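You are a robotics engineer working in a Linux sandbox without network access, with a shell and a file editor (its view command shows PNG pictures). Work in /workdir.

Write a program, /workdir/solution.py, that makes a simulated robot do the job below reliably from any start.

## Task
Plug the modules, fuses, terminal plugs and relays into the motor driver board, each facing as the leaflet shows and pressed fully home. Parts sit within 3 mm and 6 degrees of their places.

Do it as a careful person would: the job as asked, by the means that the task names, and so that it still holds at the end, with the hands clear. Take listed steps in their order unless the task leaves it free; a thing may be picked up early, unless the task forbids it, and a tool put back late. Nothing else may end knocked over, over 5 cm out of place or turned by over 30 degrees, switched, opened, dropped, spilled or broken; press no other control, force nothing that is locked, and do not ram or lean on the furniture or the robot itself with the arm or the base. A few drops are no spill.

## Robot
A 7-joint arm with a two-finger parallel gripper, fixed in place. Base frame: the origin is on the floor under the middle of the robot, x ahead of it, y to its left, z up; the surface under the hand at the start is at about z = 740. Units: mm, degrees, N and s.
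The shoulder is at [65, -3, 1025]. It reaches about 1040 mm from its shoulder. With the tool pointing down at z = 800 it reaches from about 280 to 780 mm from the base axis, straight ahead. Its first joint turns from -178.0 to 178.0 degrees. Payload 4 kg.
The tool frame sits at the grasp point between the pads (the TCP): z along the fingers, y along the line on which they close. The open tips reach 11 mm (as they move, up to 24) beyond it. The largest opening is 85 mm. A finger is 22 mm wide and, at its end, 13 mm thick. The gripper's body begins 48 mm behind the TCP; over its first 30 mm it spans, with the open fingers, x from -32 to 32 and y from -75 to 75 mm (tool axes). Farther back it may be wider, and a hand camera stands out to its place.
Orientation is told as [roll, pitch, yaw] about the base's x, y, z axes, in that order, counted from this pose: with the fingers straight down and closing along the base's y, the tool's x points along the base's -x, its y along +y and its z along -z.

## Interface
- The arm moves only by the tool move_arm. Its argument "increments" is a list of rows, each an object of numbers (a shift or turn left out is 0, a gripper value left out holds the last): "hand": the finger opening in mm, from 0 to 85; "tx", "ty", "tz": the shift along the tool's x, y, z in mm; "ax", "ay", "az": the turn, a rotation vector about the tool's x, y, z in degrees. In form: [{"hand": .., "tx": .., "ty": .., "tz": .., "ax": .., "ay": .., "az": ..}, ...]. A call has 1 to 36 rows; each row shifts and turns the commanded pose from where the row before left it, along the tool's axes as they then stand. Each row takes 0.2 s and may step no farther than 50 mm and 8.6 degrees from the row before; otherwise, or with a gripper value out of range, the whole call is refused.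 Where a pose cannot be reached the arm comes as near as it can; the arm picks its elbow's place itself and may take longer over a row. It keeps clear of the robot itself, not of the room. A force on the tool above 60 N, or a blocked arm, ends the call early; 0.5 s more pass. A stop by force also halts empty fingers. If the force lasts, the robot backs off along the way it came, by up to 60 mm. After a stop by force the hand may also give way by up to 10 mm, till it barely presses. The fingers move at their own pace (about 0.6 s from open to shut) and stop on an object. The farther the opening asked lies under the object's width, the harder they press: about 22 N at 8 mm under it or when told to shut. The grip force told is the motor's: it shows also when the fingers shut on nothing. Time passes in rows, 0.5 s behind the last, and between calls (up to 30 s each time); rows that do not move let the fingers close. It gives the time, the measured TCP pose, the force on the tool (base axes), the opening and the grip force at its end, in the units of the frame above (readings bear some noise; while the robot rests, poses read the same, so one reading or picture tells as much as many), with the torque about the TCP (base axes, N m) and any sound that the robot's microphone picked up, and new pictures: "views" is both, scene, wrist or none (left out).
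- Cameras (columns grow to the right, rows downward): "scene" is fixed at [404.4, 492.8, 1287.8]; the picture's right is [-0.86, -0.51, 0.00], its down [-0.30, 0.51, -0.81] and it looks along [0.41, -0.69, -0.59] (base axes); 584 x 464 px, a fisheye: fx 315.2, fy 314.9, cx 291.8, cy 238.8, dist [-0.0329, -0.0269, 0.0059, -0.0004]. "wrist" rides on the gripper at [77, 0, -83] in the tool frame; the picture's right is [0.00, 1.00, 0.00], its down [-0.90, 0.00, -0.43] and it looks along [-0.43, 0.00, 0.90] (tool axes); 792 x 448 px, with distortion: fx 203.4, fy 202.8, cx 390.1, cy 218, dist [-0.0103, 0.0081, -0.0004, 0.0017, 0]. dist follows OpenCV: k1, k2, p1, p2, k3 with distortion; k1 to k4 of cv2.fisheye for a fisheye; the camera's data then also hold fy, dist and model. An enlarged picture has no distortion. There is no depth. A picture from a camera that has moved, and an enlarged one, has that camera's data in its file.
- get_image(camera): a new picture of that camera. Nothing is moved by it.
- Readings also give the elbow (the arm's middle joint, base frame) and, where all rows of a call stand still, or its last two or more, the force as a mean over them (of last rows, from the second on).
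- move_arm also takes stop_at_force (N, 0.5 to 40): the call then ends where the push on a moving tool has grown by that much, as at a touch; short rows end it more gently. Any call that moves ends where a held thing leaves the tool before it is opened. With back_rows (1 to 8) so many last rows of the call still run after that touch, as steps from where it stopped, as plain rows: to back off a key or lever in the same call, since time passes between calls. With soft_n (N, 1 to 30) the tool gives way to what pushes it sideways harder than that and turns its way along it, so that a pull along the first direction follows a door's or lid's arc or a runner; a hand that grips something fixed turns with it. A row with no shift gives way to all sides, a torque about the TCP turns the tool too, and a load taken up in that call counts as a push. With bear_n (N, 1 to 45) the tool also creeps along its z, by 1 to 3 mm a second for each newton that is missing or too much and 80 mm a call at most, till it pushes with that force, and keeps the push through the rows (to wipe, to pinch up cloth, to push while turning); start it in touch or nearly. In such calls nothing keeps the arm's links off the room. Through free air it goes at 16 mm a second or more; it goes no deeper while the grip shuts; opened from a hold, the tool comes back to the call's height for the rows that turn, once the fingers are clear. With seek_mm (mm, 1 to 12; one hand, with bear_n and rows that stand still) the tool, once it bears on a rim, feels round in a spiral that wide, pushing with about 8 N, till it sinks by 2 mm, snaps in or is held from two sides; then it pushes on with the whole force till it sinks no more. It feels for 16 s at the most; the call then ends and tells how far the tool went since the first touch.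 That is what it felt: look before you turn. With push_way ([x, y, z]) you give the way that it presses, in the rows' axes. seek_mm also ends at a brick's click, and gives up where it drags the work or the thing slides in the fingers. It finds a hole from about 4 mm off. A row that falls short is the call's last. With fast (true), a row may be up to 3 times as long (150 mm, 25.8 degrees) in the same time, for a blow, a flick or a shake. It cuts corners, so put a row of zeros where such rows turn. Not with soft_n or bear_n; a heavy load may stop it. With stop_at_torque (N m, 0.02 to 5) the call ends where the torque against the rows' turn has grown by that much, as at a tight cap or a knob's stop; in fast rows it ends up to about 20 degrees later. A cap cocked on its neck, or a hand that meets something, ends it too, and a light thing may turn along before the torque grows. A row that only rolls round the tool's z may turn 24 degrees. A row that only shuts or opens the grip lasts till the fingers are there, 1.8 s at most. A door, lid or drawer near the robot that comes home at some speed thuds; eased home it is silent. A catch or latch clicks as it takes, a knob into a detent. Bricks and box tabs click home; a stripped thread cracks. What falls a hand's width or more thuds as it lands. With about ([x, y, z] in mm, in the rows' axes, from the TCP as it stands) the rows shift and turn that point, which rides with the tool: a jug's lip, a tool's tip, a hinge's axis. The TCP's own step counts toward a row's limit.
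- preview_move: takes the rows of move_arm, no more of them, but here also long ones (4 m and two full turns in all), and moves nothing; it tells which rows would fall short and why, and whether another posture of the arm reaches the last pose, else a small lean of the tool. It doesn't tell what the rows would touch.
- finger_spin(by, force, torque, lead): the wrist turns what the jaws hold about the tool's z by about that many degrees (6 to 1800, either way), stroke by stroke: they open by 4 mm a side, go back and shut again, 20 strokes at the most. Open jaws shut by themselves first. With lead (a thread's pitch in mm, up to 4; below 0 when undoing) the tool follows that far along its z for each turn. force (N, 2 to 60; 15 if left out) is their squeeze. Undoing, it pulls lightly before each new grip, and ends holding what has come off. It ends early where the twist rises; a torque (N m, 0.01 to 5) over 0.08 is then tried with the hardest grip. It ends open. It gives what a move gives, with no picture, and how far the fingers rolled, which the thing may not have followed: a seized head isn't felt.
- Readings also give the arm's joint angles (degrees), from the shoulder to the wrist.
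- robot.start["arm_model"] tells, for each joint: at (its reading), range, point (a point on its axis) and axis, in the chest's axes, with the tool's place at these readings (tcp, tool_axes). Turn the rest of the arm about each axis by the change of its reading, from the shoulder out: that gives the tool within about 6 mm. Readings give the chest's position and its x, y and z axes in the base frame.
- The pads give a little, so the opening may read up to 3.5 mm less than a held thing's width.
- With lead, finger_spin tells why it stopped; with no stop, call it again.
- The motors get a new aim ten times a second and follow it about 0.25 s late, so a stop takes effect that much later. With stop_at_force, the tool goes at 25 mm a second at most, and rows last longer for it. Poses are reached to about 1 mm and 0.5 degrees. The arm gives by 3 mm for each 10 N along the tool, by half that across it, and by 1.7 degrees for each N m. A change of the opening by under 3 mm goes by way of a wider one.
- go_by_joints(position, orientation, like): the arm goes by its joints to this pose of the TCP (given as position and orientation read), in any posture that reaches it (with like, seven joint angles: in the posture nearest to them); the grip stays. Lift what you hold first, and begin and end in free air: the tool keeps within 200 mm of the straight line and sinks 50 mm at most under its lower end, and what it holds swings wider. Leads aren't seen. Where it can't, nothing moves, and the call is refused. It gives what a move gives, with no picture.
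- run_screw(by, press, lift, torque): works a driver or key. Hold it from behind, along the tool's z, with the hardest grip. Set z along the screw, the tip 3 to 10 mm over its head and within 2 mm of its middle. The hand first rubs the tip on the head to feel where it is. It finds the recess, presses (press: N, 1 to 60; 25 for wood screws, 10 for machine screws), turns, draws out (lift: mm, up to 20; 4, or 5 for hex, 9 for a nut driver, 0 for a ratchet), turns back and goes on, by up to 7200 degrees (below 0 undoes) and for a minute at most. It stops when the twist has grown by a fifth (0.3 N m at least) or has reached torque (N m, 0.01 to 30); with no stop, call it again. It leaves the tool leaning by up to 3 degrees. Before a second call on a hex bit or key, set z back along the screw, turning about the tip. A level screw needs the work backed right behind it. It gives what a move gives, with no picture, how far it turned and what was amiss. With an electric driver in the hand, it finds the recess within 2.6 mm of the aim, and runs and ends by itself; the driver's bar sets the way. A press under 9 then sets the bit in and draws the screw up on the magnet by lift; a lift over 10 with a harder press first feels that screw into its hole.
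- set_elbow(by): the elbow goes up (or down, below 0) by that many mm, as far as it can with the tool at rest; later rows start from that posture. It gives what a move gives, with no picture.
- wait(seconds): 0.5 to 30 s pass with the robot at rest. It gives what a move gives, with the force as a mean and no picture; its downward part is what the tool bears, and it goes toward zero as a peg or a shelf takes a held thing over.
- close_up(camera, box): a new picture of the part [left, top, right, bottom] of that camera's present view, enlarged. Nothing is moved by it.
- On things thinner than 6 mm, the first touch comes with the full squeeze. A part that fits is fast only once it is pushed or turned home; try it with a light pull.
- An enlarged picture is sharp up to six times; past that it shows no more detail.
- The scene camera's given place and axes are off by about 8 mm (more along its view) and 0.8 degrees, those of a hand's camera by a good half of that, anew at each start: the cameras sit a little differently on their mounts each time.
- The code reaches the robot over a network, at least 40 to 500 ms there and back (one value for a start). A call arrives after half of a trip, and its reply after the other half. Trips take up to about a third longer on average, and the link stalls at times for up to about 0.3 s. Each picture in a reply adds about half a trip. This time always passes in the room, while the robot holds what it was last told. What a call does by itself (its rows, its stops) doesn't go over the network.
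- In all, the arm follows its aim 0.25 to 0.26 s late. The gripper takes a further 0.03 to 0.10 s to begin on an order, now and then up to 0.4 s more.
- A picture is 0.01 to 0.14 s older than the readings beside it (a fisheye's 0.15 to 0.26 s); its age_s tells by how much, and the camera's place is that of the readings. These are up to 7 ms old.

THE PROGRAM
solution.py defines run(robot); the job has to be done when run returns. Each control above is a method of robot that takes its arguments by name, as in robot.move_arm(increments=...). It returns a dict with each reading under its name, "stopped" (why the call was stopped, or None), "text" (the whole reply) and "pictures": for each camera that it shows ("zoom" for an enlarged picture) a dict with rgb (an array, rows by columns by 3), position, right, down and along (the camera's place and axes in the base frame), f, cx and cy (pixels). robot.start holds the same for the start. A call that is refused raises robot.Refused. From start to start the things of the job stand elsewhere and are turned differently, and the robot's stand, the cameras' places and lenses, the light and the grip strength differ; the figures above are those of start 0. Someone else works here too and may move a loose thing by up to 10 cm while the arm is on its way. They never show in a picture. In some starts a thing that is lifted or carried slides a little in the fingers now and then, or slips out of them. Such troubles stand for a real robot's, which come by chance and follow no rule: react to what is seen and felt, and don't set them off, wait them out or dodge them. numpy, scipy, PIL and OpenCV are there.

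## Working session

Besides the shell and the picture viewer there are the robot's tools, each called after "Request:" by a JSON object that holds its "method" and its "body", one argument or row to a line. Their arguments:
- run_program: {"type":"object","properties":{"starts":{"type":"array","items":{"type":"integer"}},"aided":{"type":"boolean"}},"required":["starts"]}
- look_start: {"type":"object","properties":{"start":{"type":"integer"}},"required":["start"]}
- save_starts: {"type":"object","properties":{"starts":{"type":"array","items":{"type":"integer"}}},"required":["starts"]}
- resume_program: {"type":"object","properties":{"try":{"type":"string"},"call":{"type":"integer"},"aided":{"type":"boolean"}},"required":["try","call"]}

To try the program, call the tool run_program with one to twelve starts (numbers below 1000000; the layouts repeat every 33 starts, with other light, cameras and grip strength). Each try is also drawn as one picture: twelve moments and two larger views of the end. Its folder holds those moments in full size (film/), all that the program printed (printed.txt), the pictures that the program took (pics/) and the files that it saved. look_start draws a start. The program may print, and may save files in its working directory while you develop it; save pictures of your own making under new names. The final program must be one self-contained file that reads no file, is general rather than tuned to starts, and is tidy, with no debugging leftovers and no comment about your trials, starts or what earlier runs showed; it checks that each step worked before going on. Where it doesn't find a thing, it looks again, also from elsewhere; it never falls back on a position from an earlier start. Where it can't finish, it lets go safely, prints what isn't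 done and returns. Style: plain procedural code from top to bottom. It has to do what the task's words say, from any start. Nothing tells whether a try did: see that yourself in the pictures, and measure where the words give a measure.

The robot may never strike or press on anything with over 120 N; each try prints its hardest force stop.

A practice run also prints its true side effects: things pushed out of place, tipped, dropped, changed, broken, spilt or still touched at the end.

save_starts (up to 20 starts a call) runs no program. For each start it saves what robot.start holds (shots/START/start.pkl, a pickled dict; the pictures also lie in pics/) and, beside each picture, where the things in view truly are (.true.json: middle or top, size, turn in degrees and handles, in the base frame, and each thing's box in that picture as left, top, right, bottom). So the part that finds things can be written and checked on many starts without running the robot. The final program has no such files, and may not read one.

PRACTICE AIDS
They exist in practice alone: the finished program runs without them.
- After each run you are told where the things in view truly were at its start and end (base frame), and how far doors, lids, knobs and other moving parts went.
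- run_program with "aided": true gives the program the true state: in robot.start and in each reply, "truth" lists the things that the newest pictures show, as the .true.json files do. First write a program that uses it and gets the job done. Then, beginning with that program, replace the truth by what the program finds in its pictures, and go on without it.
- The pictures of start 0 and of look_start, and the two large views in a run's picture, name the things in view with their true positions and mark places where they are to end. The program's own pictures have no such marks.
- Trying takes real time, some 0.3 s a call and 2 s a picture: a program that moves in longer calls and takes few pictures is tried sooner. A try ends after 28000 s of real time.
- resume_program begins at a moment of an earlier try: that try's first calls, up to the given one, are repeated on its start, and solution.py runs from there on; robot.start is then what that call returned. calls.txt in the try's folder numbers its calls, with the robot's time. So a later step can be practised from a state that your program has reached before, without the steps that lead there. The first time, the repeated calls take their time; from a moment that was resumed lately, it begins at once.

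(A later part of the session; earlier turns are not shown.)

```bash
cd /workdir; cat src/20_geometry.py src/40_motion.py
```

```text
# ---------------------------------------------------------------------------------------------
# Poses, rays, collisions and reach
# ---------------------------------------------------------------------------------------------

UP = np.array([0.0, 0.0, 1.0])
TOOL_DOWN = np.diag([-1.0, 1.0, -1.0])


def turn(axis, degrees):
    """The rotation matrix (or stack of them) about the x, y or z axis."""
    vector = np.radians(np.asarray(degrees, float))[..., None] * np.eye(3)["xyz".index(axis)]
    return Rotation.from_rotvec(vector).as_matrix()


def make_pose(axes=np.eye(3), position=(0, 0, 0)):
    axes, position = np.asarray(axes, float), np.asarray(position, float)
    pose = np.zeros(np.broadcast_shapes(axes.shape[:-2], position.shape[:-1]) + (4, 4))
    pose[..., :3, :3], pose[..., :3, 3], pose[..., 3, 3] = axes, position, 1
    return pose


def inverse(pose):
    axes = np.swapaxes(pose[..., :3, :3], -1, -2)
    return make_pose(axes, -(axes @ pose[..., :3, 3:])[..., 0])


def shifted(pose, offset):
    return make_pose(pose[..., :3, :3], pose[..., :3, 3] + offset)


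def place(pose, points):
    """Points given in a pose's frame, in the base frame."""
    return points @ pose[:3, :3].T + pose[:3, 3]


def place_many(poses, points):
    return points @ np.swapaxes(poses[:, :3, :3], 1, 2) + poses[:, None, :3, 3]


def twisted(pose, pivot, twist):
    """A pose turned about its own point `pivot` by twist[:3] (radians), then shifted by twist[3:]."""
    axes = Rotation.from_rotvec(twist[..., :3]).as_matrix() @ pose[..., :3, :3]
    return make_pose(axes, pose[..., :3, 3] + (pose[..., :3, :3] - axes) @ pivot + twist[..., 3:])


def difference(pose, other, pivot=np.zeros(3)):
    """The twist that takes `pose` to `other`."""
    rotation = Rotation.from_matrix(other[:3, :3] @ pose[:3, :3].T).as_rotvec()
    return np.r_[rotation, place(other, pivot) - place(pose, pivot)]


def apart(pose, other, pivot=np.zeros(3)):
    """The distance and the angle between two poses."""
    twist = difference(pose, other, pivot)
    return np.linalg.norm(twist[3:]), np.degrees(np.linalg.norm(twist[:3]))


def unit(vectors):
    return vectors / np.maximum(np.linalg.norm(vectors, axis=-1, keepdims=True), 1e-9)


def levelled(pose, pivot, down):
    """A pose tipped about its own point `pivot` until its own direction `down` points down."""
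    axis = np.cross(pose[:3, :3] @ down, -UP)
    angle = np.arctan2(np.linalg.norm(axis), -(pose[:3, :3] @ down)[2])
    return twisted(pose, pivot, np.r_[unit(axis + [1e-7, 0, 0]) * angle, 0, 0, 0])


def cast(boxes, origin, rays):
    """Where rays first meet the boxes: distance in ray lengths, box (-1 for none), face axis."""
    steps = (1 / np.where(abs(rays) < 1e-9, 1e-9, rays)).astype(np.float32)
    origin = np.broadcast_to(origin, rays.shape).astype(np.float32)
    boxes = boxes.astype(np.float32)
    entries, leave = [], np.inf
    for axis in range(3):
        low = (boxes[:, 0, axis] - origin[:, axis, None]) * steps[:, axis, None]
        high = (boxes[:, 1, axis] - origin[:, axis, None]) * steps[:, axis, None]
        entries.append(np.minimum(low, high))
        leave = np.minimum(leave, np.maximum(low, high))
    enter = np.maximum(np.maximum(entries[0], entries[1]), entries[2])
    enter[(enter > leave) | (leave < 0)] = np.inf
    rows, first = np.arange(len(rays)), enter.argmin(1)
    distance = enter[rows, first]
    face = np.argmax([entry[rows, first] for entry in entries], axis=0)
    return distance, np.where(np.isfinite(distance), first, -1), face


def hidden(bodies, eye, points):
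    """Which points lie behind one of the (pose, boxes) bodies, seen from `eye`."""
    behind = np.zeros(len(points), bool)
    for pose, boxes in bodies:
        back = inverse(pose)
        origin = place(back, eye)
        rays = place(back, points) - origin
        behind |= (1 - cast(boxes, origin, rays)[0]) * np.linalg.norm(rays, axis=1) > 0.8
    return behind


def oriented(poses, boxes):
    """Centres, axes and half sizes of boxes (B, or P x B) at P poses, as flat arrays."""
    poses = poses.reshape(-1, 4, 4)
    boxes = np.broadcast_to(boxes, (len(poses),) + boxes.shape[-3:])
    centres = np.einsum("pij,pbj->pbi", poses[:, :3, :3], boxes.mean(2)) + poses[:, None, :3, 3]
    halves = (boxes[:, :, 1] - boxes[:, :, 0]) / 2
    axes = np.repeat(poses[:, :3, :3], boxes.shape[1], axis=0)
    return centres.reshape(-1, 3), axes, halves.reshape(-1, 3)


def clearance(poses, boxes, bodies, enough=6.0):
    """For each pose, the least gap (up to `enough`) between its boxes and the (pose, boxes) bodies."""
    centres, axes, halves = oriented(poses, boxes)
    extents = np.einsum("nij,nj->ni", abs(axes), halves) + enough
    low, high = (centres - extents).T.copy(), (centres + extents).T.copy()
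    lowest, highest = low.min(1), high.max(1)
    gaps = np.full(len(centres), float(enough))
    following, last = [1, 2, 0], [2, 0, 1]
    for body in bodies:
        for centre, frame, half in zip(*oriented(*body)):
            start, end = centre - abs(frame) @ half, centre + abs(frame) @ half
            if (start > highest).any() or (end < lowest).any():
                continue
            near = np.flatnonzero(((low < end[:, None]) & (high > start[:, None])).all(0))
            if not len(near):
                continue
            own = halves[near]
            cos = np.swapaxes(axes[near], 1, 2) @ frame
            size = abs(cos)
            offset = np.einsum("nji,nj->ni", axes[near], centre - centres[near])
            own_faces = abs(offset) - own - size @ half
            its_faces = (abs(np.einsum("nij,ni->nj", cos, offset)) - half
                         - np.einsum("nij,ni->nj", size, own))
            crossings = (abs(offset[:, last, None] * cos[:, following]
                             - offset[:, following, None] * cos[:, last])
                         - own[:, following, None] * size[:, last]
                         - own[:, last, None] * size[:, following]
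                         - half[following] * size[:, :, last] - half[last] * size[:, :, following])
            sines = np.sqrt(np.maximum(1 - cos ** 2, 1e-9))
            crossings = np.where(sines > 0.1, crossings / sines, -np.inf)
            gap = np.max([own_faces.max(1), its_faces.max(1), crossings.max((1, 2))], axis=0)
            gaps[near] = np.minimum(gaps[near], gap)
    return gaps.reshape(-1, boxes.shape[-3]).min(1)


def tip_reach(opening):
    """How far the fingertips stand beyond the TCP; they swing out as the fingers shut."""
    return 24 - 57.15 + np.sqrt(57.15 ** 2 - (np.asarray(opening) / 2 - 5) ** 2)


def finger_boxes(inner, outer):
    """The room that the two fingers take between two openings (arrays give one pair for each)."""
    inner, outer = np.broadcast_arrays(np.asarray(inner, float), np.asarray(outer, float))
    side = np.full(inner.shape, FINGER_WIDTH / 2)
    back, tip = tip_reach(outer) - FINGER_LENGTH, tip_reach(inner)
    near, far = inner / 2, outer / 2 + FINGER_THICKNESS
    boxes = np.array([[[-side, near, back], [side, far, tip]],
                      [[-side, -far, back], [side, -near, tip]]])
    return np.moveaxis(boxes, (0, 1, 2), (-3, -2, -1))


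def hand_boxes(opening):
    """The hand behind its fingers."""
    knuckles = box(0, 0, 38, opening + 64, -48, tip_reach(opening) - 34)
    return np.r_[[knuckles], HAND]


def joint_angles(poses, roll):
    """Joint angles for TCP poses with the upper arm rolled by `roll`, and which are within limits."""
    axes = poses[:, :3, :3]
    roll = np.broadcast_to(np.asarray(roll, float), len(poses))
    wrist = poses[:, :3, 3] - WRIST * axes[:, :, 2] - job.shoulder
    cosine = ((wrist ** 2).sum(1) - UPPER_ARM ** 2 - FOREARM ** 2) / (2 * UPPER_ARM * FOREARM)
    elbow = np.degrees(np.arccos(np.clip(cosine, -1, 1)))
    forearm = turn("z", -roll) @ turn("y", elbow)
    arm = UPPER_ARM * UP + FOREARM * forearm[:, :, 2]
    spare = wrist[:, 0] ** 2 + wrist[:, 1] ** 2 - arm[:, 1] ** 2
    radius = np.sqrt(np.maximum(spare, 1))
    pan = np.degrees(np.arctan2(wrist[:, 1], wrist[:, 0]) - np.arctan2(arm[:, 1], radius))
    lift = np.degrees(np.arctan2(radius, wrist[:, 2]) - np.arctan2(arm[:, 0], arm[:, 2]))
    rest = np.swapaxes(turn("z", pan) @ turn("y", lift) @ forearm, 1, 2) @ axes @ turn("z", 180)
    angles = np.c_[pan, lift, roll, elbow,
                   -np.degrees(np.arctan2(rest[:, 1, 2], rest[:, 0, 2])),
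                   np.degrees(np.arccos(np.clip(rest[:, 2, 2], -1, 1))),
                   -np.degrees(np.arctan2(rest[:, 2, 1], -rest[:, 2, 0]))]
    fine = (abs(angles) < JOINT_LIMITS).all(1) & (elbow > 18) & (spare > 130 ** 2)
    return angles, fine & (angles[:, 5] > 12)


def posture(poses):
    """The easiest joint angles for each TCP pose, and their strain (infinite if out of reach)."""
    best, strain = np.zeros((len(poses), 7)), np.full(len(poses), np.inf)
    for roll in (0, 30, -30, 55, -55):
        todo = np.flatnonzero(strain > abs(roll) / 30)
        if not len(todo):
            break
        angles, fine = joint_angles(poses[todo], roll)
        room = np.c_[JOINT_LIMITS - abs(angles), angles[:, 3] - 18, angles[:, 5] - 12].min(1)
        cost = np.where(fine, abs(roll) / 30 + np.clip(1 - room / 12, 0, 1), np.inf)
        better = cost < strain[todo]
        best[todo[better]], strain[todo[better]] = angles[better], cost[better]
    return best, strain


@lru_cache(maxsize=None)
def rests(name):
    """The ways in which a part can lie: its direction that points down, and the tip it takes to fall."""
    kind = KINDS[name]
    volumes = np.prod(kind.solid[:, 1] - kind.solid[:, 0], axis=1)
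    weight = volumes @ kind.solid.mean(1) / volumes.sum()
    found = []
    for plane in np.unique(ConvexHull(kind.hull).equations.round(6), axis=0):
        down, across = plane[:3], np.linalg.svd(plane[None, :3])[2][1:]
        feet = kind.hull[abs(kind.hull @ down + plane[3]) < 0.01]
        margin = -ConvexHull((feet - weight) @ across.T).equations[:, 2].max()
        if margin > 0:
            found.append((down, np.degrees(np.arctan2(margin, -plane[3] - weight @ down))))
    return found


@lru_cache(maxsize=None)
def relief():
    """The fixture's height over the table in millimetre cells, with the board in the middle."""
    heights = np.zeros((241, 801), np.float32)
    for low, high in FIXTURE.boxes:
        left, near, right, far = np.round(np.r_[low[:2] + [401, 121], high[:2] + [400, 120]]).astype(int)
        heights[near:far, left:right] = high[2] + BOARD_HEIGHT
    return heights


def lookup(image, pixels):
    """The image's values at the nearest pixels."""
    columns = np.clip(pixels[..., 0] + 0.5, 0, image.shape[1] - 1).astype(int)
    rows = np.clip(pixels[..., 1] + 0.5, 0, image.shape[0] - 1).astype(int)
    return image[rows, columns]


def above_ground(points):
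    """How high points are over the table or the fixture."""
    cells = place(inverse(job.board), points)[..., :2] + [400, 120]
    return points[..., 2] - job.table - lookup(relief(), cells)


def table_body(raised=0):
    return make_pose(), np.array([box(600, 0, 1600, 2400, job.table - 100, job.table + raised)])


def leaflet_bodies():
    """The leaning sheet and the stand behind it."""
    sheet = box(0, 6, LEAFLET_WIDTH + 8, 20, 0, LEAFLET_LENGTH + 4)
    stand = box(0, LEAFLET_DEPTH / 2, LEAFLET_WIDTH + 8, LEAFLET_DEPTH + 4, 0, 5)
    return [(job.leaflet @ make_pose(turn("x", -LEAFLET_LEAN)), np.array([sheet])),
            (job.leaflet, np.array([stand]))]


def part_body(part):
    return part.pose, KINDS[part.name].solid


def middle_of(part):
    return place(part.pose, KINDS[part.name].middle)


def surroundings(but=None):
    """All that the hand must keep clear of, as (pose, boxes) bodies."""
    bodies = [table_body()]
    if job.board is not None:
        bodies.append((job.board, FIXTURE.boxes))
    if job.leaflet is not None:
        bodies += leaflet_bodies()
    return bodies + [part_body(part) for part in job.loose + job.fitted if part is not but]


# ---------------------------------------------------------------------------------------------
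# Moving
# ---------------------------------------------------------------------------------------------

ROW_KEYS = ("tx", "ty", "tz", "ax", "ay", "az")


class Setback(Exception):
    """A step didn't work out; the part has to be looked at and planned for again."""


def note(reply):
    axes = Rotation.from_euler("xyz", reply["orientation"], degrees=True).as_matrix() @ TOOL_DOWN
    job.reading, job.tool = reply, make_pose(axes, reply["position"])
    job.snapped |= "snap" in str(reply.get("heard"))
    if job.held is not None:
        job.held.pose = job.tool @ job.held.grip


def rows_through(poses):
    """The rows that take the commanded pose through the poses."""
    steps = inverse(np.array([job.aim] + list(poses[:-1]))) @ np.array(poses)
    turns = Rotation.from_matrix(steps[:, :3, :3]).as_rotvec(degrees=True)
    return [dict(zip(ROW_KEYS, map(float, row))) for row in np.c_[steps[:, :3, 3], turns]]


def straight(start, end, stride):
    """Poses on the straight way to `end`, at most `stride` mm and a quarter as many degrees apart."""
    distance, angle = apart(start, end)
    count = max(1, int(np.ceil(max(distance / stride, angle / min(max(stride / 4, 1), 8)))))
    shares = np.arange(1, count + 1)[:, None] / count
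    return list(twisted(start, np.zeros(3), shares * difference(start, end)))


def follow(poses, opening=None, **options):
    """Move through the poses, one row each; tells whether the arm went on to the end."""
    for first in range(0, len(poses), 36):
        way = np.array([job.aim] + list(poses[first:first + 36]))
        rows = rows_through(way[1:])
        if opening is not None:
            rows[0]["hand"] = float(opening)
        note(job.robot.move_arm(increments=rows, **options))
        if job.reading["stopped"]:
            fine = np.array([pose for pair in zip(way, way[1:]) for pose in straight(*pair, 0.3)])
            job.aim = fine[np.linalg.norm(fine[:, :3, 3] - job.tool[:3, 3], axis=1).argmin()]
            if apart(job.aim, job.tool)[0] > 2 or apart(job.aim, job.tool)[1] > 1:
                job.aim = job.tool
            return False
        job.aim = way[-1]
    return True


def correct_aim(gain):
    """Draw the estimate of the commanded pose towards the pose that the free tool has taken."""
    job.aim = twisted(job.aim, np.zeros(3), gain * difference(job.aim, job.tool))


def slide(goal, stride=20, opening=None):
    """Move straight through free air."""
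    arrived = follow(straight(job.aim, goal, stride) + [goal], opening)
    correct_aim(0.35)
    return arrived


def edge_to(goal, tolerance=0.3):
    """Get to a nearby pose as exactly as the joints allow."""
    for _ in range(5):
        follow([goal] * 2)
        if apart(job.tool, goal)[0] < tolerance or job.reading["stopped"]:
            break
        correct_aim(0.6)


def feel(goal, force, stride=2):
    """Move straight until something pushes back; tells whether it did."""
    return not follow(straight(job.aim, goal, stride), stop_at_force=force)


def set_fingers(opening, rows=4):
    follow([job.aim] * rows, opening)


def to_polar(pose, last_joint):
    """Radius, bearing and height about the shoulder, the tool's lean (2) and its roll."""
    x, y, z = pose[:3, 3] - job.shoulder
    bearing = np.degrees(np.arctan2(y, x))
    axes = turn("z", -bearing) @ pose[:3, :3]
    lean = unit(np.cross(-UP, axes[:, 2])) * np.arccos(np.clip(-axes[2, 2], -1, 1))
    level = Rotation.from_rotvec(-lean).as_matrix() @ axes
    roll = np.degrees(np.arctan2(level[1, 0], level[0, 0]))
    roll += 360 * np.round((last_joint - roll) / 360)
    return np.array([np.hypot(x, y), bearing, z, *np.degrees(lean[:2]), roll])


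def from_polar(polar):
    radius, bearing, height = polar[:, :3].T
    lean = Rotation.from_rotvec(np.c_[polar[:, 3:5], 0 * radius], degrees=True).as_matrix()
    frame = turn("z", bearing)
    return make_pose(frame @ lean @ turn("z", polar[:, 5] + 180) @ TOOL_DOWN,
                     job.shoulder + radius[:, None] * frame[:, :, 0] + height[:, None] * UP)


def row_lengths(poses):
    """How many full rows it takes from each pose to the next."""
    steps = inverse(poses[:-1]) @ poses[1:]
    return np.maximum(np.linalg.norm(steps[:, :3, 3], axis=1) / 46,
                      np.degrees(Rotation.from_matrix(steps[:, :3, :3]).magnitude()) / 7.9)


def route(stations):
    """Poses, a quarter of a row apart, through stations in polar form, slowing down at each."""
    poses = [from_polar(stations[0][None])[0]]
    for start, end in zip(stations, stations[1:]):
        shares = np.linspace(0, 1, 21)
        way = np.r_[0, np.cumsum(row_lengths(from_polar(start + shares[:, None] * (end - start))))]
        if way[-1] > 0.01:
            rows = int(np.ceil(way[-1] + 0.6))
            pace = np.repeat(np.r_[np.ones(rows - 1), 0.4], 4)
            shares = np.interp(np.cumsum(pace) / pace.sum() * way[-1], way, shares)
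            poses += list(from_polar(start + shares[:, None] * (end - start)))
    return np.array(poses)


def room_around(poses, openings, bodies, enough):
    """The least gap between the bodies and the hand with what it holds, at each pose."""
    boxes = np.r_[finger_boxes(min(openings), max(openings)), hand_boxes(max(openings))]
    gaps = clearance(poses, boxes, bodies, enough)
    if job.held is not None:
        solid = KINDS[job.held.name].solid
        gaps = np.minimum(gaps, clearance(poses @ job.held.grip, solid, bodies, enough))
    return gaps


def keeps_clear(poses, openings, bodies, margin=14):
    """Whether a way keeps a margin from the bodies; near its ends it may be as close as they are."""
    gaps = room_around(poses, openings, bodies, margin)
    way = np.r_[0, np.cumsum(row_lengths(poses))]
    needed = np.minimum(np.minimum(gaps[0] + 3 * way, gaps[-1] + 3 * (way[-1] - way)), margin)
    return (gaps >= needed - 3).all()


def routes(goal):
    """Ways to a goal, the direct one first, then higher ones and those nearer to the robot."""
    start = to_polar(job.aim, job.reading["joint angles"][6])
    end = to_polar(goal, posture(goal[None])[0][0, 6])
    yield [start, end]
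    for height in job.table - job.shoulder[2] + np.array([90, 110, 135, 180, 250]):
        above = [np.r_[polar[:2], max(polar[2], height), polar[3:]] for polar in (start, end)]
        yield [start, *above, end]
        upright = [np.r_[np.clip(polar[0], 380, 520), polar[1], height, 0, 0, polar[5]]
                   for polar in above]
        yield [start, above[0], upright[0], above[1], end]
        yield [start, above[0], upright[1], above[1], end]
        yield [start, above[0], *upright, above[1], end]


def falls_short(poses):
    """Whether the arm itself says that it couldn't follow the poses."""
    picks = np.unique(np.linspace(0, len(poses) - 1, 36).round().astype(int))
    try:
        reply = job.robot.preview_move(increments=rows_through([poses[pick] for pick in picks]))
    except job.robot.Refused:
        return True
    return "would fall short" in reply


def travel(goal, opening=None):
    """Go to a pose on a way that is free and within reach."""
    openings = [job.reading["opening"]] + [opening] * (opening is not None)
    for stations in routes(goal):
        poses = route(stations)
        if len(poses) < 2:
            return slide(goal, opening=opening)
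        rows = list(poses[4::4])
        if not (keeps_clear(poses, openings, [table_body(TALLEST_PART)])
                and keeps_clear(poses, openings, surroundings(but=job.held))
                and np.isfinite(posture(poses[4::2])[1]).all() and not falls_short(rows)):
            continue
        arrived = follow(rows + [goal], opening)
        distance, angle = apart(job.tool, goal)
        correct_aim(0.8 if distance < 4 and angle < 2 else 1)
        if not arrived or distance > 8 or angle > 4:
            raise Setback(f"the arm was stopped on its way ({job.reading['stopped']})")
        return
    raise Setback("there is no free way for the arm")
```

```bash
cd /workdir; cat src/30_vision.py
```

```text
# ---------------------------------------------------------------------------------------------
# Pictures, and fitting models to them
# ---------------------------------------------------------------------------------------------

PALETTE = np.array(list(COLOURS.values()), np.float32)


def mounted(camera, error):
    """A camera pose corrected by the error of its mount (rotation vector, shift)."""
    return camera @ make_pose(Rotation.from_rotvec(error[:3]).as_matrix(), error[3:])


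def camera_pose(picture):
    axes = np.array([picture["right"], picture["down"], picture["along"]]).T
    return make_pose(Rotation.from_matrix(axes).as_matrix(), picture["position"])


def make_view(picture):
    told = camera_pose(picture)
    return SimpleNamespace(
        rgb=cv2.GaussianBlur(np.asarray(picture["rgb"], np.float32), (0, 0), 0.6),
        told=told, camera=mounted(told, job.mount_error), focal=float(picture["f"]),
        centre=np.array([picture["cx"], picture["cy"]], float),
        tool=job.tool, opening=job.reading["opening"], backdrop=None)


def look(point, span):
    """An enlarged picture of the hand camera round a point, `span` mm high."""
    lens = job.lens
    x, y, depth = place(inverse(job.tool @ job.mount), np.asarray(point, float))
    zoom = np.clip(lens.size[1] * depth / (lens.focal * span), 1, 6)
    half = lens.size / (2 * zoom)
    middle = np.clip(lens.centre + lens.focal * np.array([x, y]) / depth, half, lens.size - half)
    frame = [int(round(value)) for value in np.r_[middle - half, middle + half]]
    reply = job.robot.close_up(camera="wrist", box=frame)
    return make_view(reply["pictures"]["zoom"])


def project(view, points, camera=None):
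    camera = view.camera if camera is None else camera
    local = (points - camera[:3, 3]) @ camera[:3, :3]
    return local[..., :2] / np.maximum(local[..., 2:], 1) * view.focal + view.centre


def pixel_rays(view, pixels):
    """Rays through pixels, each as long as one unit of depth."""
    local = np.c_[(pixels - view.centre) / view.focal, np.ones(len(pixels))]
    return local @ view.camera[:3, :3].T


def on_level(view, pixels, height):
    rays, eye = pixel_rays(view, pixels), view.camera[:3, 3]
    return eye + rays * (height - eye[2]) / np.minimum(rays[:, 2:], -1e-3)


def pixels_per_mm(view, point):
    return view.focal / max(place(inverse(view.camera), point)[2], 20)


def inside(view, pixels, margin=0):
    size = np.array(view.rgb.shape[1::-1])
    return ((pixels >= margin) & (pixels <= size - 1 - margin)).all(-1)


def tones(rgb):
    """Brightness, red - green and blue - green, in log units relative to the table top."""
    logs = np.log((rgb + 8) / (job.table_colour + 8)).astype(np.float32)
    return logs.mean(-1), logs[..., 0] - logs[..., 1], logs[..., 2] - logs[..., 1]


def likeness(tone, colour):
    """The log likelihood of tones under a colour (or an array of colours), floored at zero."""
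    model_ = np.moveaxis(PALETTE[np.minimum(colour, ANY_COLOUR - 1)], -1, 0)
    bright = tone[0] - model_[0]
    distance = ((bright / model_[3]) ** 2
                + ((tone[1] - model_[1] - model_[6] * bright) / model_[4]) ** 2
                + ((tone[2] - model_[2] - model_[7] * bright) / model_[5]) ** 2)
    density = 4 / (model_[3] * model_[4] * model_[5]) * (1 + distance / 6) ** -4.5
    return np.log1p(density)


def paint_backdrop(view, but=None):
    """Note for each pixel the colour expected there without the part `but`."""
    view.backdrop = np.full(view.rgb.shape[:2], COLOUR["table"], np.uint8)
    shapes = []
    if job.leaflet is not None:
        shapes.append((np.vstack([place(pose, corners(boxes[0]))
                                  for pose, boxes in leaflet_bodies()]), ANY_COLOUR))
    if job.board is not None:
        shapes += zip(place(job.board, corners(FIXTURE.boxes)), FIXTURE.colours)
    others = [part for part in job.loose + job.fitted if part is not but]
    for part in others:
        shapes += [(points, ANY_COLOUR) for points in place(part.pose, corners(part_body(part)[1]))]
    fingers = finger_boxes(view.opening, view.opening)
    links = fingers + [[-4, -4, -22], [4, 4, -32]]
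    shapes += [(points, ANY_COLOUR) for points in place(view.tool, corners(np.r_[fingers, links]))]
    for points, colour in shapes:
        if place(inverse(view.camera), points)[:, 2].max() > 20:
            outline = cv2.convexHull(np.clip(project(view, points), -3e4, 3e4).astype(np.int32))
            cv2.fillConvexPoly(view.backdrop, outline, int(colour))
    view.blockers = [part_body(part) for part in others] + [(view.tool, fingers)]
    if job.board is not None:
        view.blockers.append((job.board, FIXTURE.boxes))


def evidence(view, colours, slack, shrink=1):
    """For each colour a map of how much better it explains the pixels than the backdrop does.

    The backdrop may be off by `slack` pixels; the maps are smaller by the factor `shrink`.
    """
    size = (view.rgb.shape[1] // shrink, view.rgb.shape[0] // shrink)
    rgb = view.rgb[:size[1] * shrink, :size[0] * shrink]
    tone = tones(cv2.resize(rgb, size, interpolation=cv2.INTER_AREA))
    backdrop = view.backdrop[shrink // 2::shrink, shrink // 2::shrink][:size[1], :size[0]]
    kernel = np.ones((2 * int(round(slack / shrink)) + 1,) * 2, np.uint8)
    expected, shaded = np.zeros((2,) + backdrop.shape, np.float32)
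    for colour in np.unique(backdrop[backdrop != ANY_COLOUR]):
        where = cv2.dilate((backdrop == colour).astype(np.uint8), kernel) > 0
        bright, *hue = (values[where] for values in tone)
        expected[where] = np.maximum(expected[where], likeness([bright, *hue], colour))
        lit = np.maximum(bright, PALETTE[colour, 0])
        shaded[where] = np.maximum(shaded[where], likeness([lit, *hue], colour))
    maps = {}
    for colour in colours:
        own = likeness(tone, colour)
        most = np.clip(own - shaded, 0, 2.2) + 0.8  # what may be a shadow counts for little
        maps[colour] = np.clip(own - expected, -3, most) * (backdrop != ANY_COLOUR)
    return maps


@lru_cache(maxsize=None)
def silhouettes(name):
    """What a kind of part shows to each of many directions: sample points, colours and area."""
    kind, count, samples = KINDS[name], 500, 200
    heights = 1 - (2 * np.arange(count) + 1) / count
    angles = np.arange(count) * np.pi * (3 - np.sqrt(5))
    directions = np.c_[np.c_[np.cos(angles), np.sin(angles)] * np.sqrt(1 - heights ** 2)[:, None],
                       heights]
    lattice = (np.arange(700)[:, None] * np.array([0.7548777, 0.5698403]) + 0.5) % 1
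    hull = corners(kind.boxes).reshape(-1, 3)
    points, colours, areas = [], [], []
    for direction in directions:
        across = unit(np.eye(3)[0] - direction[0] * direction)
        plane = np.array([across, np.cross(direction, across)])
        low, span = (hull @ plane.T).min(0), np.ptp(hull @ plane.T, axis=0)
        origins = (low + lattice * span) @ plane + 100 * direction
        distance, piece, _ = cast(kind.boxes, origins, np.tile(-direction, (len(origins), 1)))
        hits = np.flatnonzero(piece >= 0)
        areas.append(span.prod() * len(hits) / len(origins))
        hits = np.resize(hits, samples)
        points.append(origins[hits] - distance[hits, None] * direction)
        colours.append(kind.colours[piece[hits]])
    return directions, np.array(points, np.float32), np.array(colours), np.array(areas)


def rough_scorer(name, views, point, slack=0.0):
    """A function that scores many poses of a part by the colours within `slack` mm of their own."""
    kind = KINDS[name]
    directions, points, colours, areas = silhouettes(name)
    shades, layers = np.unique(colours, return_inverse=True)
    layers = layers.reshape(colours.shape)
    body = edge_points(kind.grips, 9)[0]
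    prepared = []
    for view in views:
        scale = pixels_per_mm(view, point)
        shrink = max(1, int(scale / 2.2))
        maps = evidence(view, shades, 0.8 * scale, shrink)
        kernel = np.ones((2 * int(round(slack * scale / shrink)) + 1,) * 2, np.uint8)
        stack = np.array([np.pad(cv2.GaussianBlur(cv2.dilate(maps[shade], kernel), (0, 0),
                                                  (0.45 + slack / 2) * scale / shrink), 1)
                          for shade in shades])
        lens = np.diag([view.focal / shrink, view.focal / shrink, 1])
        lens[:2, 2] = (view.centre + 0.5) / shrink + 1
        prepared.append((view.camera[:3, 3], lens @ inverse(view.camera)[:3], stack))

    def score(poses):
        middles = poses[:, :3, :3] @ kind.middle + poses[:, :3, 3]
        total = np.zeros(len(poses))
        for eye, projection, stack in prepared:
            side = (np.einsum("pji,pj->pi", poses[:, :3, :3], eye - middles) @ directions.T).argmax(1)
            matrix = (projection @ poses).astype(np.float32)
            image = matrix[:, :, :3] @ np.swapaxes(points[side], 1, 2) + matrix[:, :, 3:]
            columns = np.clip(image[:, 0] / image[:, 2], 0, stack.shape[2] - 1).astype(int)
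            rows = np.clip(image[:, 1] / image[:, 2], 0, stack.shape[1] - 1).astype(int)
            total += stack[layers[side], rows, columns].mean(1) * areas[side]
        lowest = np.minimum((poses[:, 2, :3] @ kind.hull.T).min(1) + poses[:, 2, 3] - job.table,
                            above_ground(place_many(poses, body)).min(1))
        return total / len(views) + 40 * np.minimum(lowest + 1.5, 0)

    return score


def climb(score, poses, pivot, stages, freedom=np.eye(6)):
    """Improve poses by random steps; a stage is (poses kept, rounds, turn, shift).

    The columns of `freedom` are the twists that the steps are made of.
    """
    values = score(poses)
    for keep, rounds, angle, shift in stages:
        order = np.argsort(-values)[:keep]
        poses, values = poses[order], values[order]
        rows, tries = np.arange(len(poses)), 8
        for _ in range(rounds):
            steps = job.random.normal(size=(len(poses) * tries, 6))
            steps *= np.repeat([np.radians(angle), shift], 3)
            steps *= job.random.uniform(0.2, 1, (len(steps), 1))
            trials = twisted(np.repeat(poses, tries, axis=0), pivot, steps @ freedom.T)
            scores = score(trials)
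            best = rows * tries + scores.reshape(-1, tries).argmax(1)
            better = scores[best] > values
            poses[better], values[better] = trials[best[better]], scores[best[better]]
    order = np.argsort(-values)
    return poses[order], values[order]


def edge_points(boxes, spacing):
    """Points along the longer edges of boxes, with each one's box and the direction of its edge."""
    points, owners, directions = [], [], []
    for owner, (low, high) in enumerate(boxes):
        for axis in np.flatnonzero(high - low > 1.5):
            length = high[axis] - low[axis] - 1
            count = max(1, int(length / spacing))
            values = [[a, b] if b - a > 0.1 else [b] for a, b in zip(low, high)]
            values[axis] = low[axis] + 0.5 + length * (np.arange(count) + 0.5) / count
            for point in itertools.product(*values):
                points.append(point)
                owners.append(owner)
                directions.append(np.eye(3)[axis])
    return np.array(points), np.array(owners), np.array(directions)


@lru_cache(maxsize=None)
def part_edges(name):
    kind = KINDS[name]
    sharp = np.flatnonzero(np.isfinite(kind.radii))
    points, owners, along = edge_points(kind.boxes[sharp], 1.4 if name == "relay" else 1.0)
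    return points, sharp[owners], along


def image_normals(view, points, along):
    """The pixels of edge points, and the normals of the edges in the picture."""
    pixels = project(view, points)
    tangents = unit(project(view, points + 0.1 * along) - pixels)
    return pixels, np.c_[tangents[:, 1], -tangents[:, 0]]


def profiles(image, pixels, normals, reach):
    """The image's values on short lines across edges."""
    steps = np.arange(-reach, reach + 1)[None, :, None]
    total = 0
    for aside in (-1.5, 0, 1.5):
        starts = pixels + aside * np.c_[-normals[:, 1], normals[:, 0]]
        grid = (starts[:, None] + steps * normals[:, None]).astype(np.float32)
        total = total + cv2.remap(image, grid[..., 0], grid[..., 1], cv2.INTER_LINEAR,
                                  borderMode=cv2.BORDER_REPLICATE)
    return total / 3


def best_peaks(signal, merit):
    """For each row, the peak of `signal` with most merit: its offset from the middle, and that merit."""
    peaks = (signal[:, 1:-1] >= signal[:, :-2]) & (signal[:, 1:-1] >= signal[:, 2:])
    merit = peaks * merit[:, 1:-1]
    rows, index = np.arange(len(signal)), merit.argmax(1) + 1
    before, at, after = signal[rows, index - 1], signal[rows, index], signal[rows, index + 1]
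    fraction = np.clip(0.5 * (before - after) / np.minimum(before - 2 * at + after, -1e-6), -1, 1)
    return index + fraction - (signal.shape[1] - 1) / 2, merit.max(1)


def find_edges(name, pose, view, reach):
    """Match a part's visible edges in a view: their points, normals, pixel offsets and weights."""
    kind = KINDS[name]
    local, owners, along = part_edges(name)
    eye = view.camera[:3, 3]
    origin = place(inverse(pose), eye)
    rays = local - origin
    ranges = np.linalg.norm(rays, axis=1)
    crosswise = np.cross(unit(rays), along)
    seen = (1 - np.minimum(cast(kind.boxes, origin, rays)[0], 1)) * ranges < 0.15
    seen &= np.linalg.norm(crosswise, axis=1) > 0.25
    seen &= inside(view, project(view, place(pose, local)), reach + 5)
    seen[seen] = ~hidden(view.blockers, eye, place(pose, local[seen]))
    points, owners, crosswise = place(pose, local[seen]), owners[seen], unit(crosswise[seen])
    pixels, normals = image_normals(view, points, along[seen] @ pose[:3, :3].T)
    pieces, faces, colours = [], [], []
    for side in (-1, 1):
        rays = pixel_rays(view, pixels + 1.2 * side * normals) @ pose[:3, :3]
        _, piece, face = cast(kind.boxes, origin, rays)
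        behind = lookup(view.backdrop, pixels + 4 * side * normals)
        pieces.append(piece)
        faces.append(face)
        colours.append(np.where(piece >= 0, kind.colours[piece], behind))
    outline = (pieces[0] < 0) != (pieces[1] < 0)
    crease = (faces[0] != faces[1]) & (kind.radii[owners] < 0.3) & (pieces[0] >= 0)
    keep = outline | crease | (colours[0] != colours[1])
    if not keep.any():
        return points[keep], normals[keep], np.zeros(0), np.zeros(0)
    lines = profiles(view.rgb, pixels[keep], normals[keep], reach + 3)
    slope = np.linalg.norm(lines[:, 4:-2] - lines[:, 2:-4], axis=2)
    contrast = np.linalg.norm(np.log((lines[:, 4:-2] + 15) / (lines[:, 2:-4] + 15)), axis=2)
    tone = tones(lines)
    first, second = (np.where(colour[keep, None] == ANY_COLOUR, 2.5,
                              likeness(tone, colour[keep, None])) for colour in colours)
    first_better = np.clip(first - second, -2, 2)
    step = (first_better[:, :-6] + first_better[:, 1:-5]
            - first_better[:, 5:-1] - first_better[:, 6:])
    nearness = np.exp(-0.5 * (np.arange(-reach, reach + 1) / (0.7 * reach)) ** 2)
    offsets, merit = best_peaks(slope, np.minimum(contrast, 0.4) * nearness / (1 + np.exp(-step / 2)))
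    rounded = (kind.radii[owners] * (abs(crosswise).sum(1) - 1) * view.focal / ranges[seen]
               * ((pieces[0] == owners).astype(int) - (pieces[1] == owners)))
    weights = np.clip((merit - 0.02) / 0.1, 0, 1)
    return points[keep], normals[keep], offsets + rounded[keep], weights


def fit_edges(name, pose, views, reaches=(10, 7, 5, 3, 3), prior=None):
    """Refine a pose on the edges in the views; also gives the share of the edges that agree.

    A prior is a pose and the stiffness (6 x 6) with which the fit is drawn towards it.
    """
    middle = KINDS[name].middle
    anchor, stiffness = prior or (pose, np.diag([10.0] * 3 + [0.05] * 3))
    agreement = 0.0
    for reach in reaches:
        rows, offsets, weights = [], [], []
        for view in views:
            points, normals, offset, weight = find_edges(name, pose, view, reach)
            local = place(inverse(view.camera), points)
            gradient = np.c_[normals, -(normals * local[:, :2]).sum(1) / local[:, 2]]
            gradient = (gradient * view.focal / local[:, 2:]) @ view.camera[:3, :3].T
            rows.append(np.c_[np.cross(points - place(pose, middle), gradient), gradient])
            offsets.append(offset)
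            weights.append(weight)
        rows, offsets, weights = np.vstack(rows), np.concatenate(offsets), np.concatenate(weights)
        if len(rows) < 10:
            return pose, 0.0
        pull, twist = difference(pose, anchor, middle), np.zeros(6)
        for tolerance in np.geomspace(reach / 2, max(0.7, reach / 5), 5):
            trust = 0.2 * weights / (1 + ((offsets - rows @ twist) / tolerance) ** 2)
            twist = np.linalg.solve(rows.T @ (rows * trust[:, None]) + stiffness,
                                    rows.T @ (trust * offsets) + stiffness @ pull)
        pose = twisted(pose, middle, twist)
        agreement = np.mean((abs(offsets - rows @ twist) < 1.2) & (weights > 0.1))
    return pose, agreement


def fine_scores(name, poses, views):
    """For each pose, the colour evidence summed over the area that it shows, and that area."""
    kind = KINDS[name]
    scores, areas = np.zeros(len(poses)), np.zeros(len(poses))
    for view in views:
        scale = pixels_per_mm(view, place(poses[0], kind.middle))
        maps = evidence(view, np.unique(kind.colours), 0.6 * scale)
        eye, stride = view.camera[:3, 3], max(1, int(scale * 0.45))
        for index, pose in enumerate(poses):
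            outline = project(view, place(pose, corners(kind.boxes).reshape(-1, 3)))
            low, high = (np.clip(bound, 0, np.array(view.rgb.shape[1::-1]) - 1).astype(int)
                         for bound in (outline.min(0), outline.max(0)))
            low -= low % stride
            pixels = np.mgrid[low[0]:high[0] + 1:stride, low[1]:high[1] + 1:stride].reshape(2, -1).T
            rays = pixel_rays(view, pixels)
            depth, piece, _ = cast(kind.boxes, place(inverse(pose), eye), rays @ pose[:3, :3])
            shown = piece >= 0
            shown[shown] = ~hidden(view.blockers, eye, eye + rays[shown] * depth[shown, None])
            cell = (stride / scale) ** 2 / len(views)
            for colour, values in maps.items():
                mine = pixels[shown & (kind.colours[piece] == colour)]
                scores[index] += values[mine[:, 1], mine[:, 0]].sum() * cell
            areas[index] += shown.sum() * cell
    return scores, areas


def distinct(name, poses, count):
    """The first `count` poses that differ from one another."""
    kind, chosen = KINDS[name], []
    half_turn = make_pose(turn("z", 180))
    for pose in poses:
        twins = chosen + [other @ half_turn for other in chosen if kind.symmetric]
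        gaps = [apart(pose, other, kind.middle) for other in twins]
        if all(distance > 4 or angle > 20 for distance, angle in gaps):
            chosen.append(pose)
        if len(chosen) == count:
            break
    return chosen


def best_fit(name, poses, views, prior=None):
    """Refine candidate poses and give the best, with how sure it is."""
    fits = [fit_edges(name, pose, views, prior=prior) for pose in poses]
    fits += [fit_edges(name, pose, views, (26, 18, 12, 7, 5, 3, 3), prior)
             for pose, agreement in fits[:3] if agreement < 0.6]
    scores, areas = fine_scores(name, [fit[0] for fit in fits], views)
    merits = scores + 0.5 * areas.max() * np.array([fit[1] for fit in fits])
    order = np.argsort(-merits)
    best = order[0]
    pose, agreement = fits[best]
    rivals = [merits[index] for index in order[1:] if len(distinct(name, [pose, fits[index][0]], 2)) > 1]
    return SimpleNamespace(
        name=name, pose=pose, agreement=agreement, merit=merits[best],
        match=scores[best] / max(areas[best], 1), lead=merits[best] - max(rivals, default=-1e3))


def settle(fit, views):
    """Lay a fitted part flat on its support, if it nearly is and the views bear that out."""
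    kind = KINDS[fit.name]
    down = min((down for down, _ in rests(fit.name)), key=lambda down: fit.pose[2, :3] @ down)
    pose = levelled(fit.pose, kind.middle, down)
    gap = above_ground(place(pose, edge_points(kind.solid, 2)[0])).min()
    if apart(pose, fit.pose)[1] < 25 and abs(gap) < 2.5:
        pose = shifted(pose, -gap * UP)
        stiffness = np.diag([1e6, 1e6, 10, 0.05, 0.05, 300])
        pose, agreement = fit_edges(fit.name, pose, views, (7, 5, 3, 3), (pose, stiffness))
        if agreement > 0.85 * fit.agreement:
            fit.pose, fit.agreement = pose, agreement
    return fit


def search_pose(name, views, point, spread):
    """The best pose of a part that lies in any way within about `spread` mm of a point."""
    middle = KINDS[name].middle
    quarter_turns = Rotation.create_group("O").as_matrix()
    level = turn("z", job.random.uniform(0, 360, 2400)) @ np.tile(quarter_turns, (100, 1, 1))
    axes = np.r_[level, Rotation.from_quat(job.random.normal(size=(2400, 4))).as_matrix()]
    points = point + job.random.normal(size=(len(axes), 3)) * spread * np.array([1, 1, 0.6])
    poses, _ = climb(rough_scorer(name, views, point, 1.0), make_pose(axes, points - axes @ middle),
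                     middle, [(300, 2, 14, 4), (150, 3, 10, 3)])
    score = rough_scorer(name, views, point)
    poses, _ = climb(score, poses, middle, [(120, 3, 10, 2), (40, 8, 6, 1.2)])
    seeds = np.array(distinct(name, poses, 2))
    flips = make_pose(quarter_turns, middle - quarter_turns @ middle)
    poses, _ = climb(score, np.r_[poses[:10], (seeds[:, None] @ flips).reshape(-1, 4, 4)], middle,
                     [(58, 6, 6, 2), (30, 10, 4, 0.9), (20, 10, 2, 0.4)])
    return settle(best_fit(name, distinct(name, poses, 5), views), views)
```

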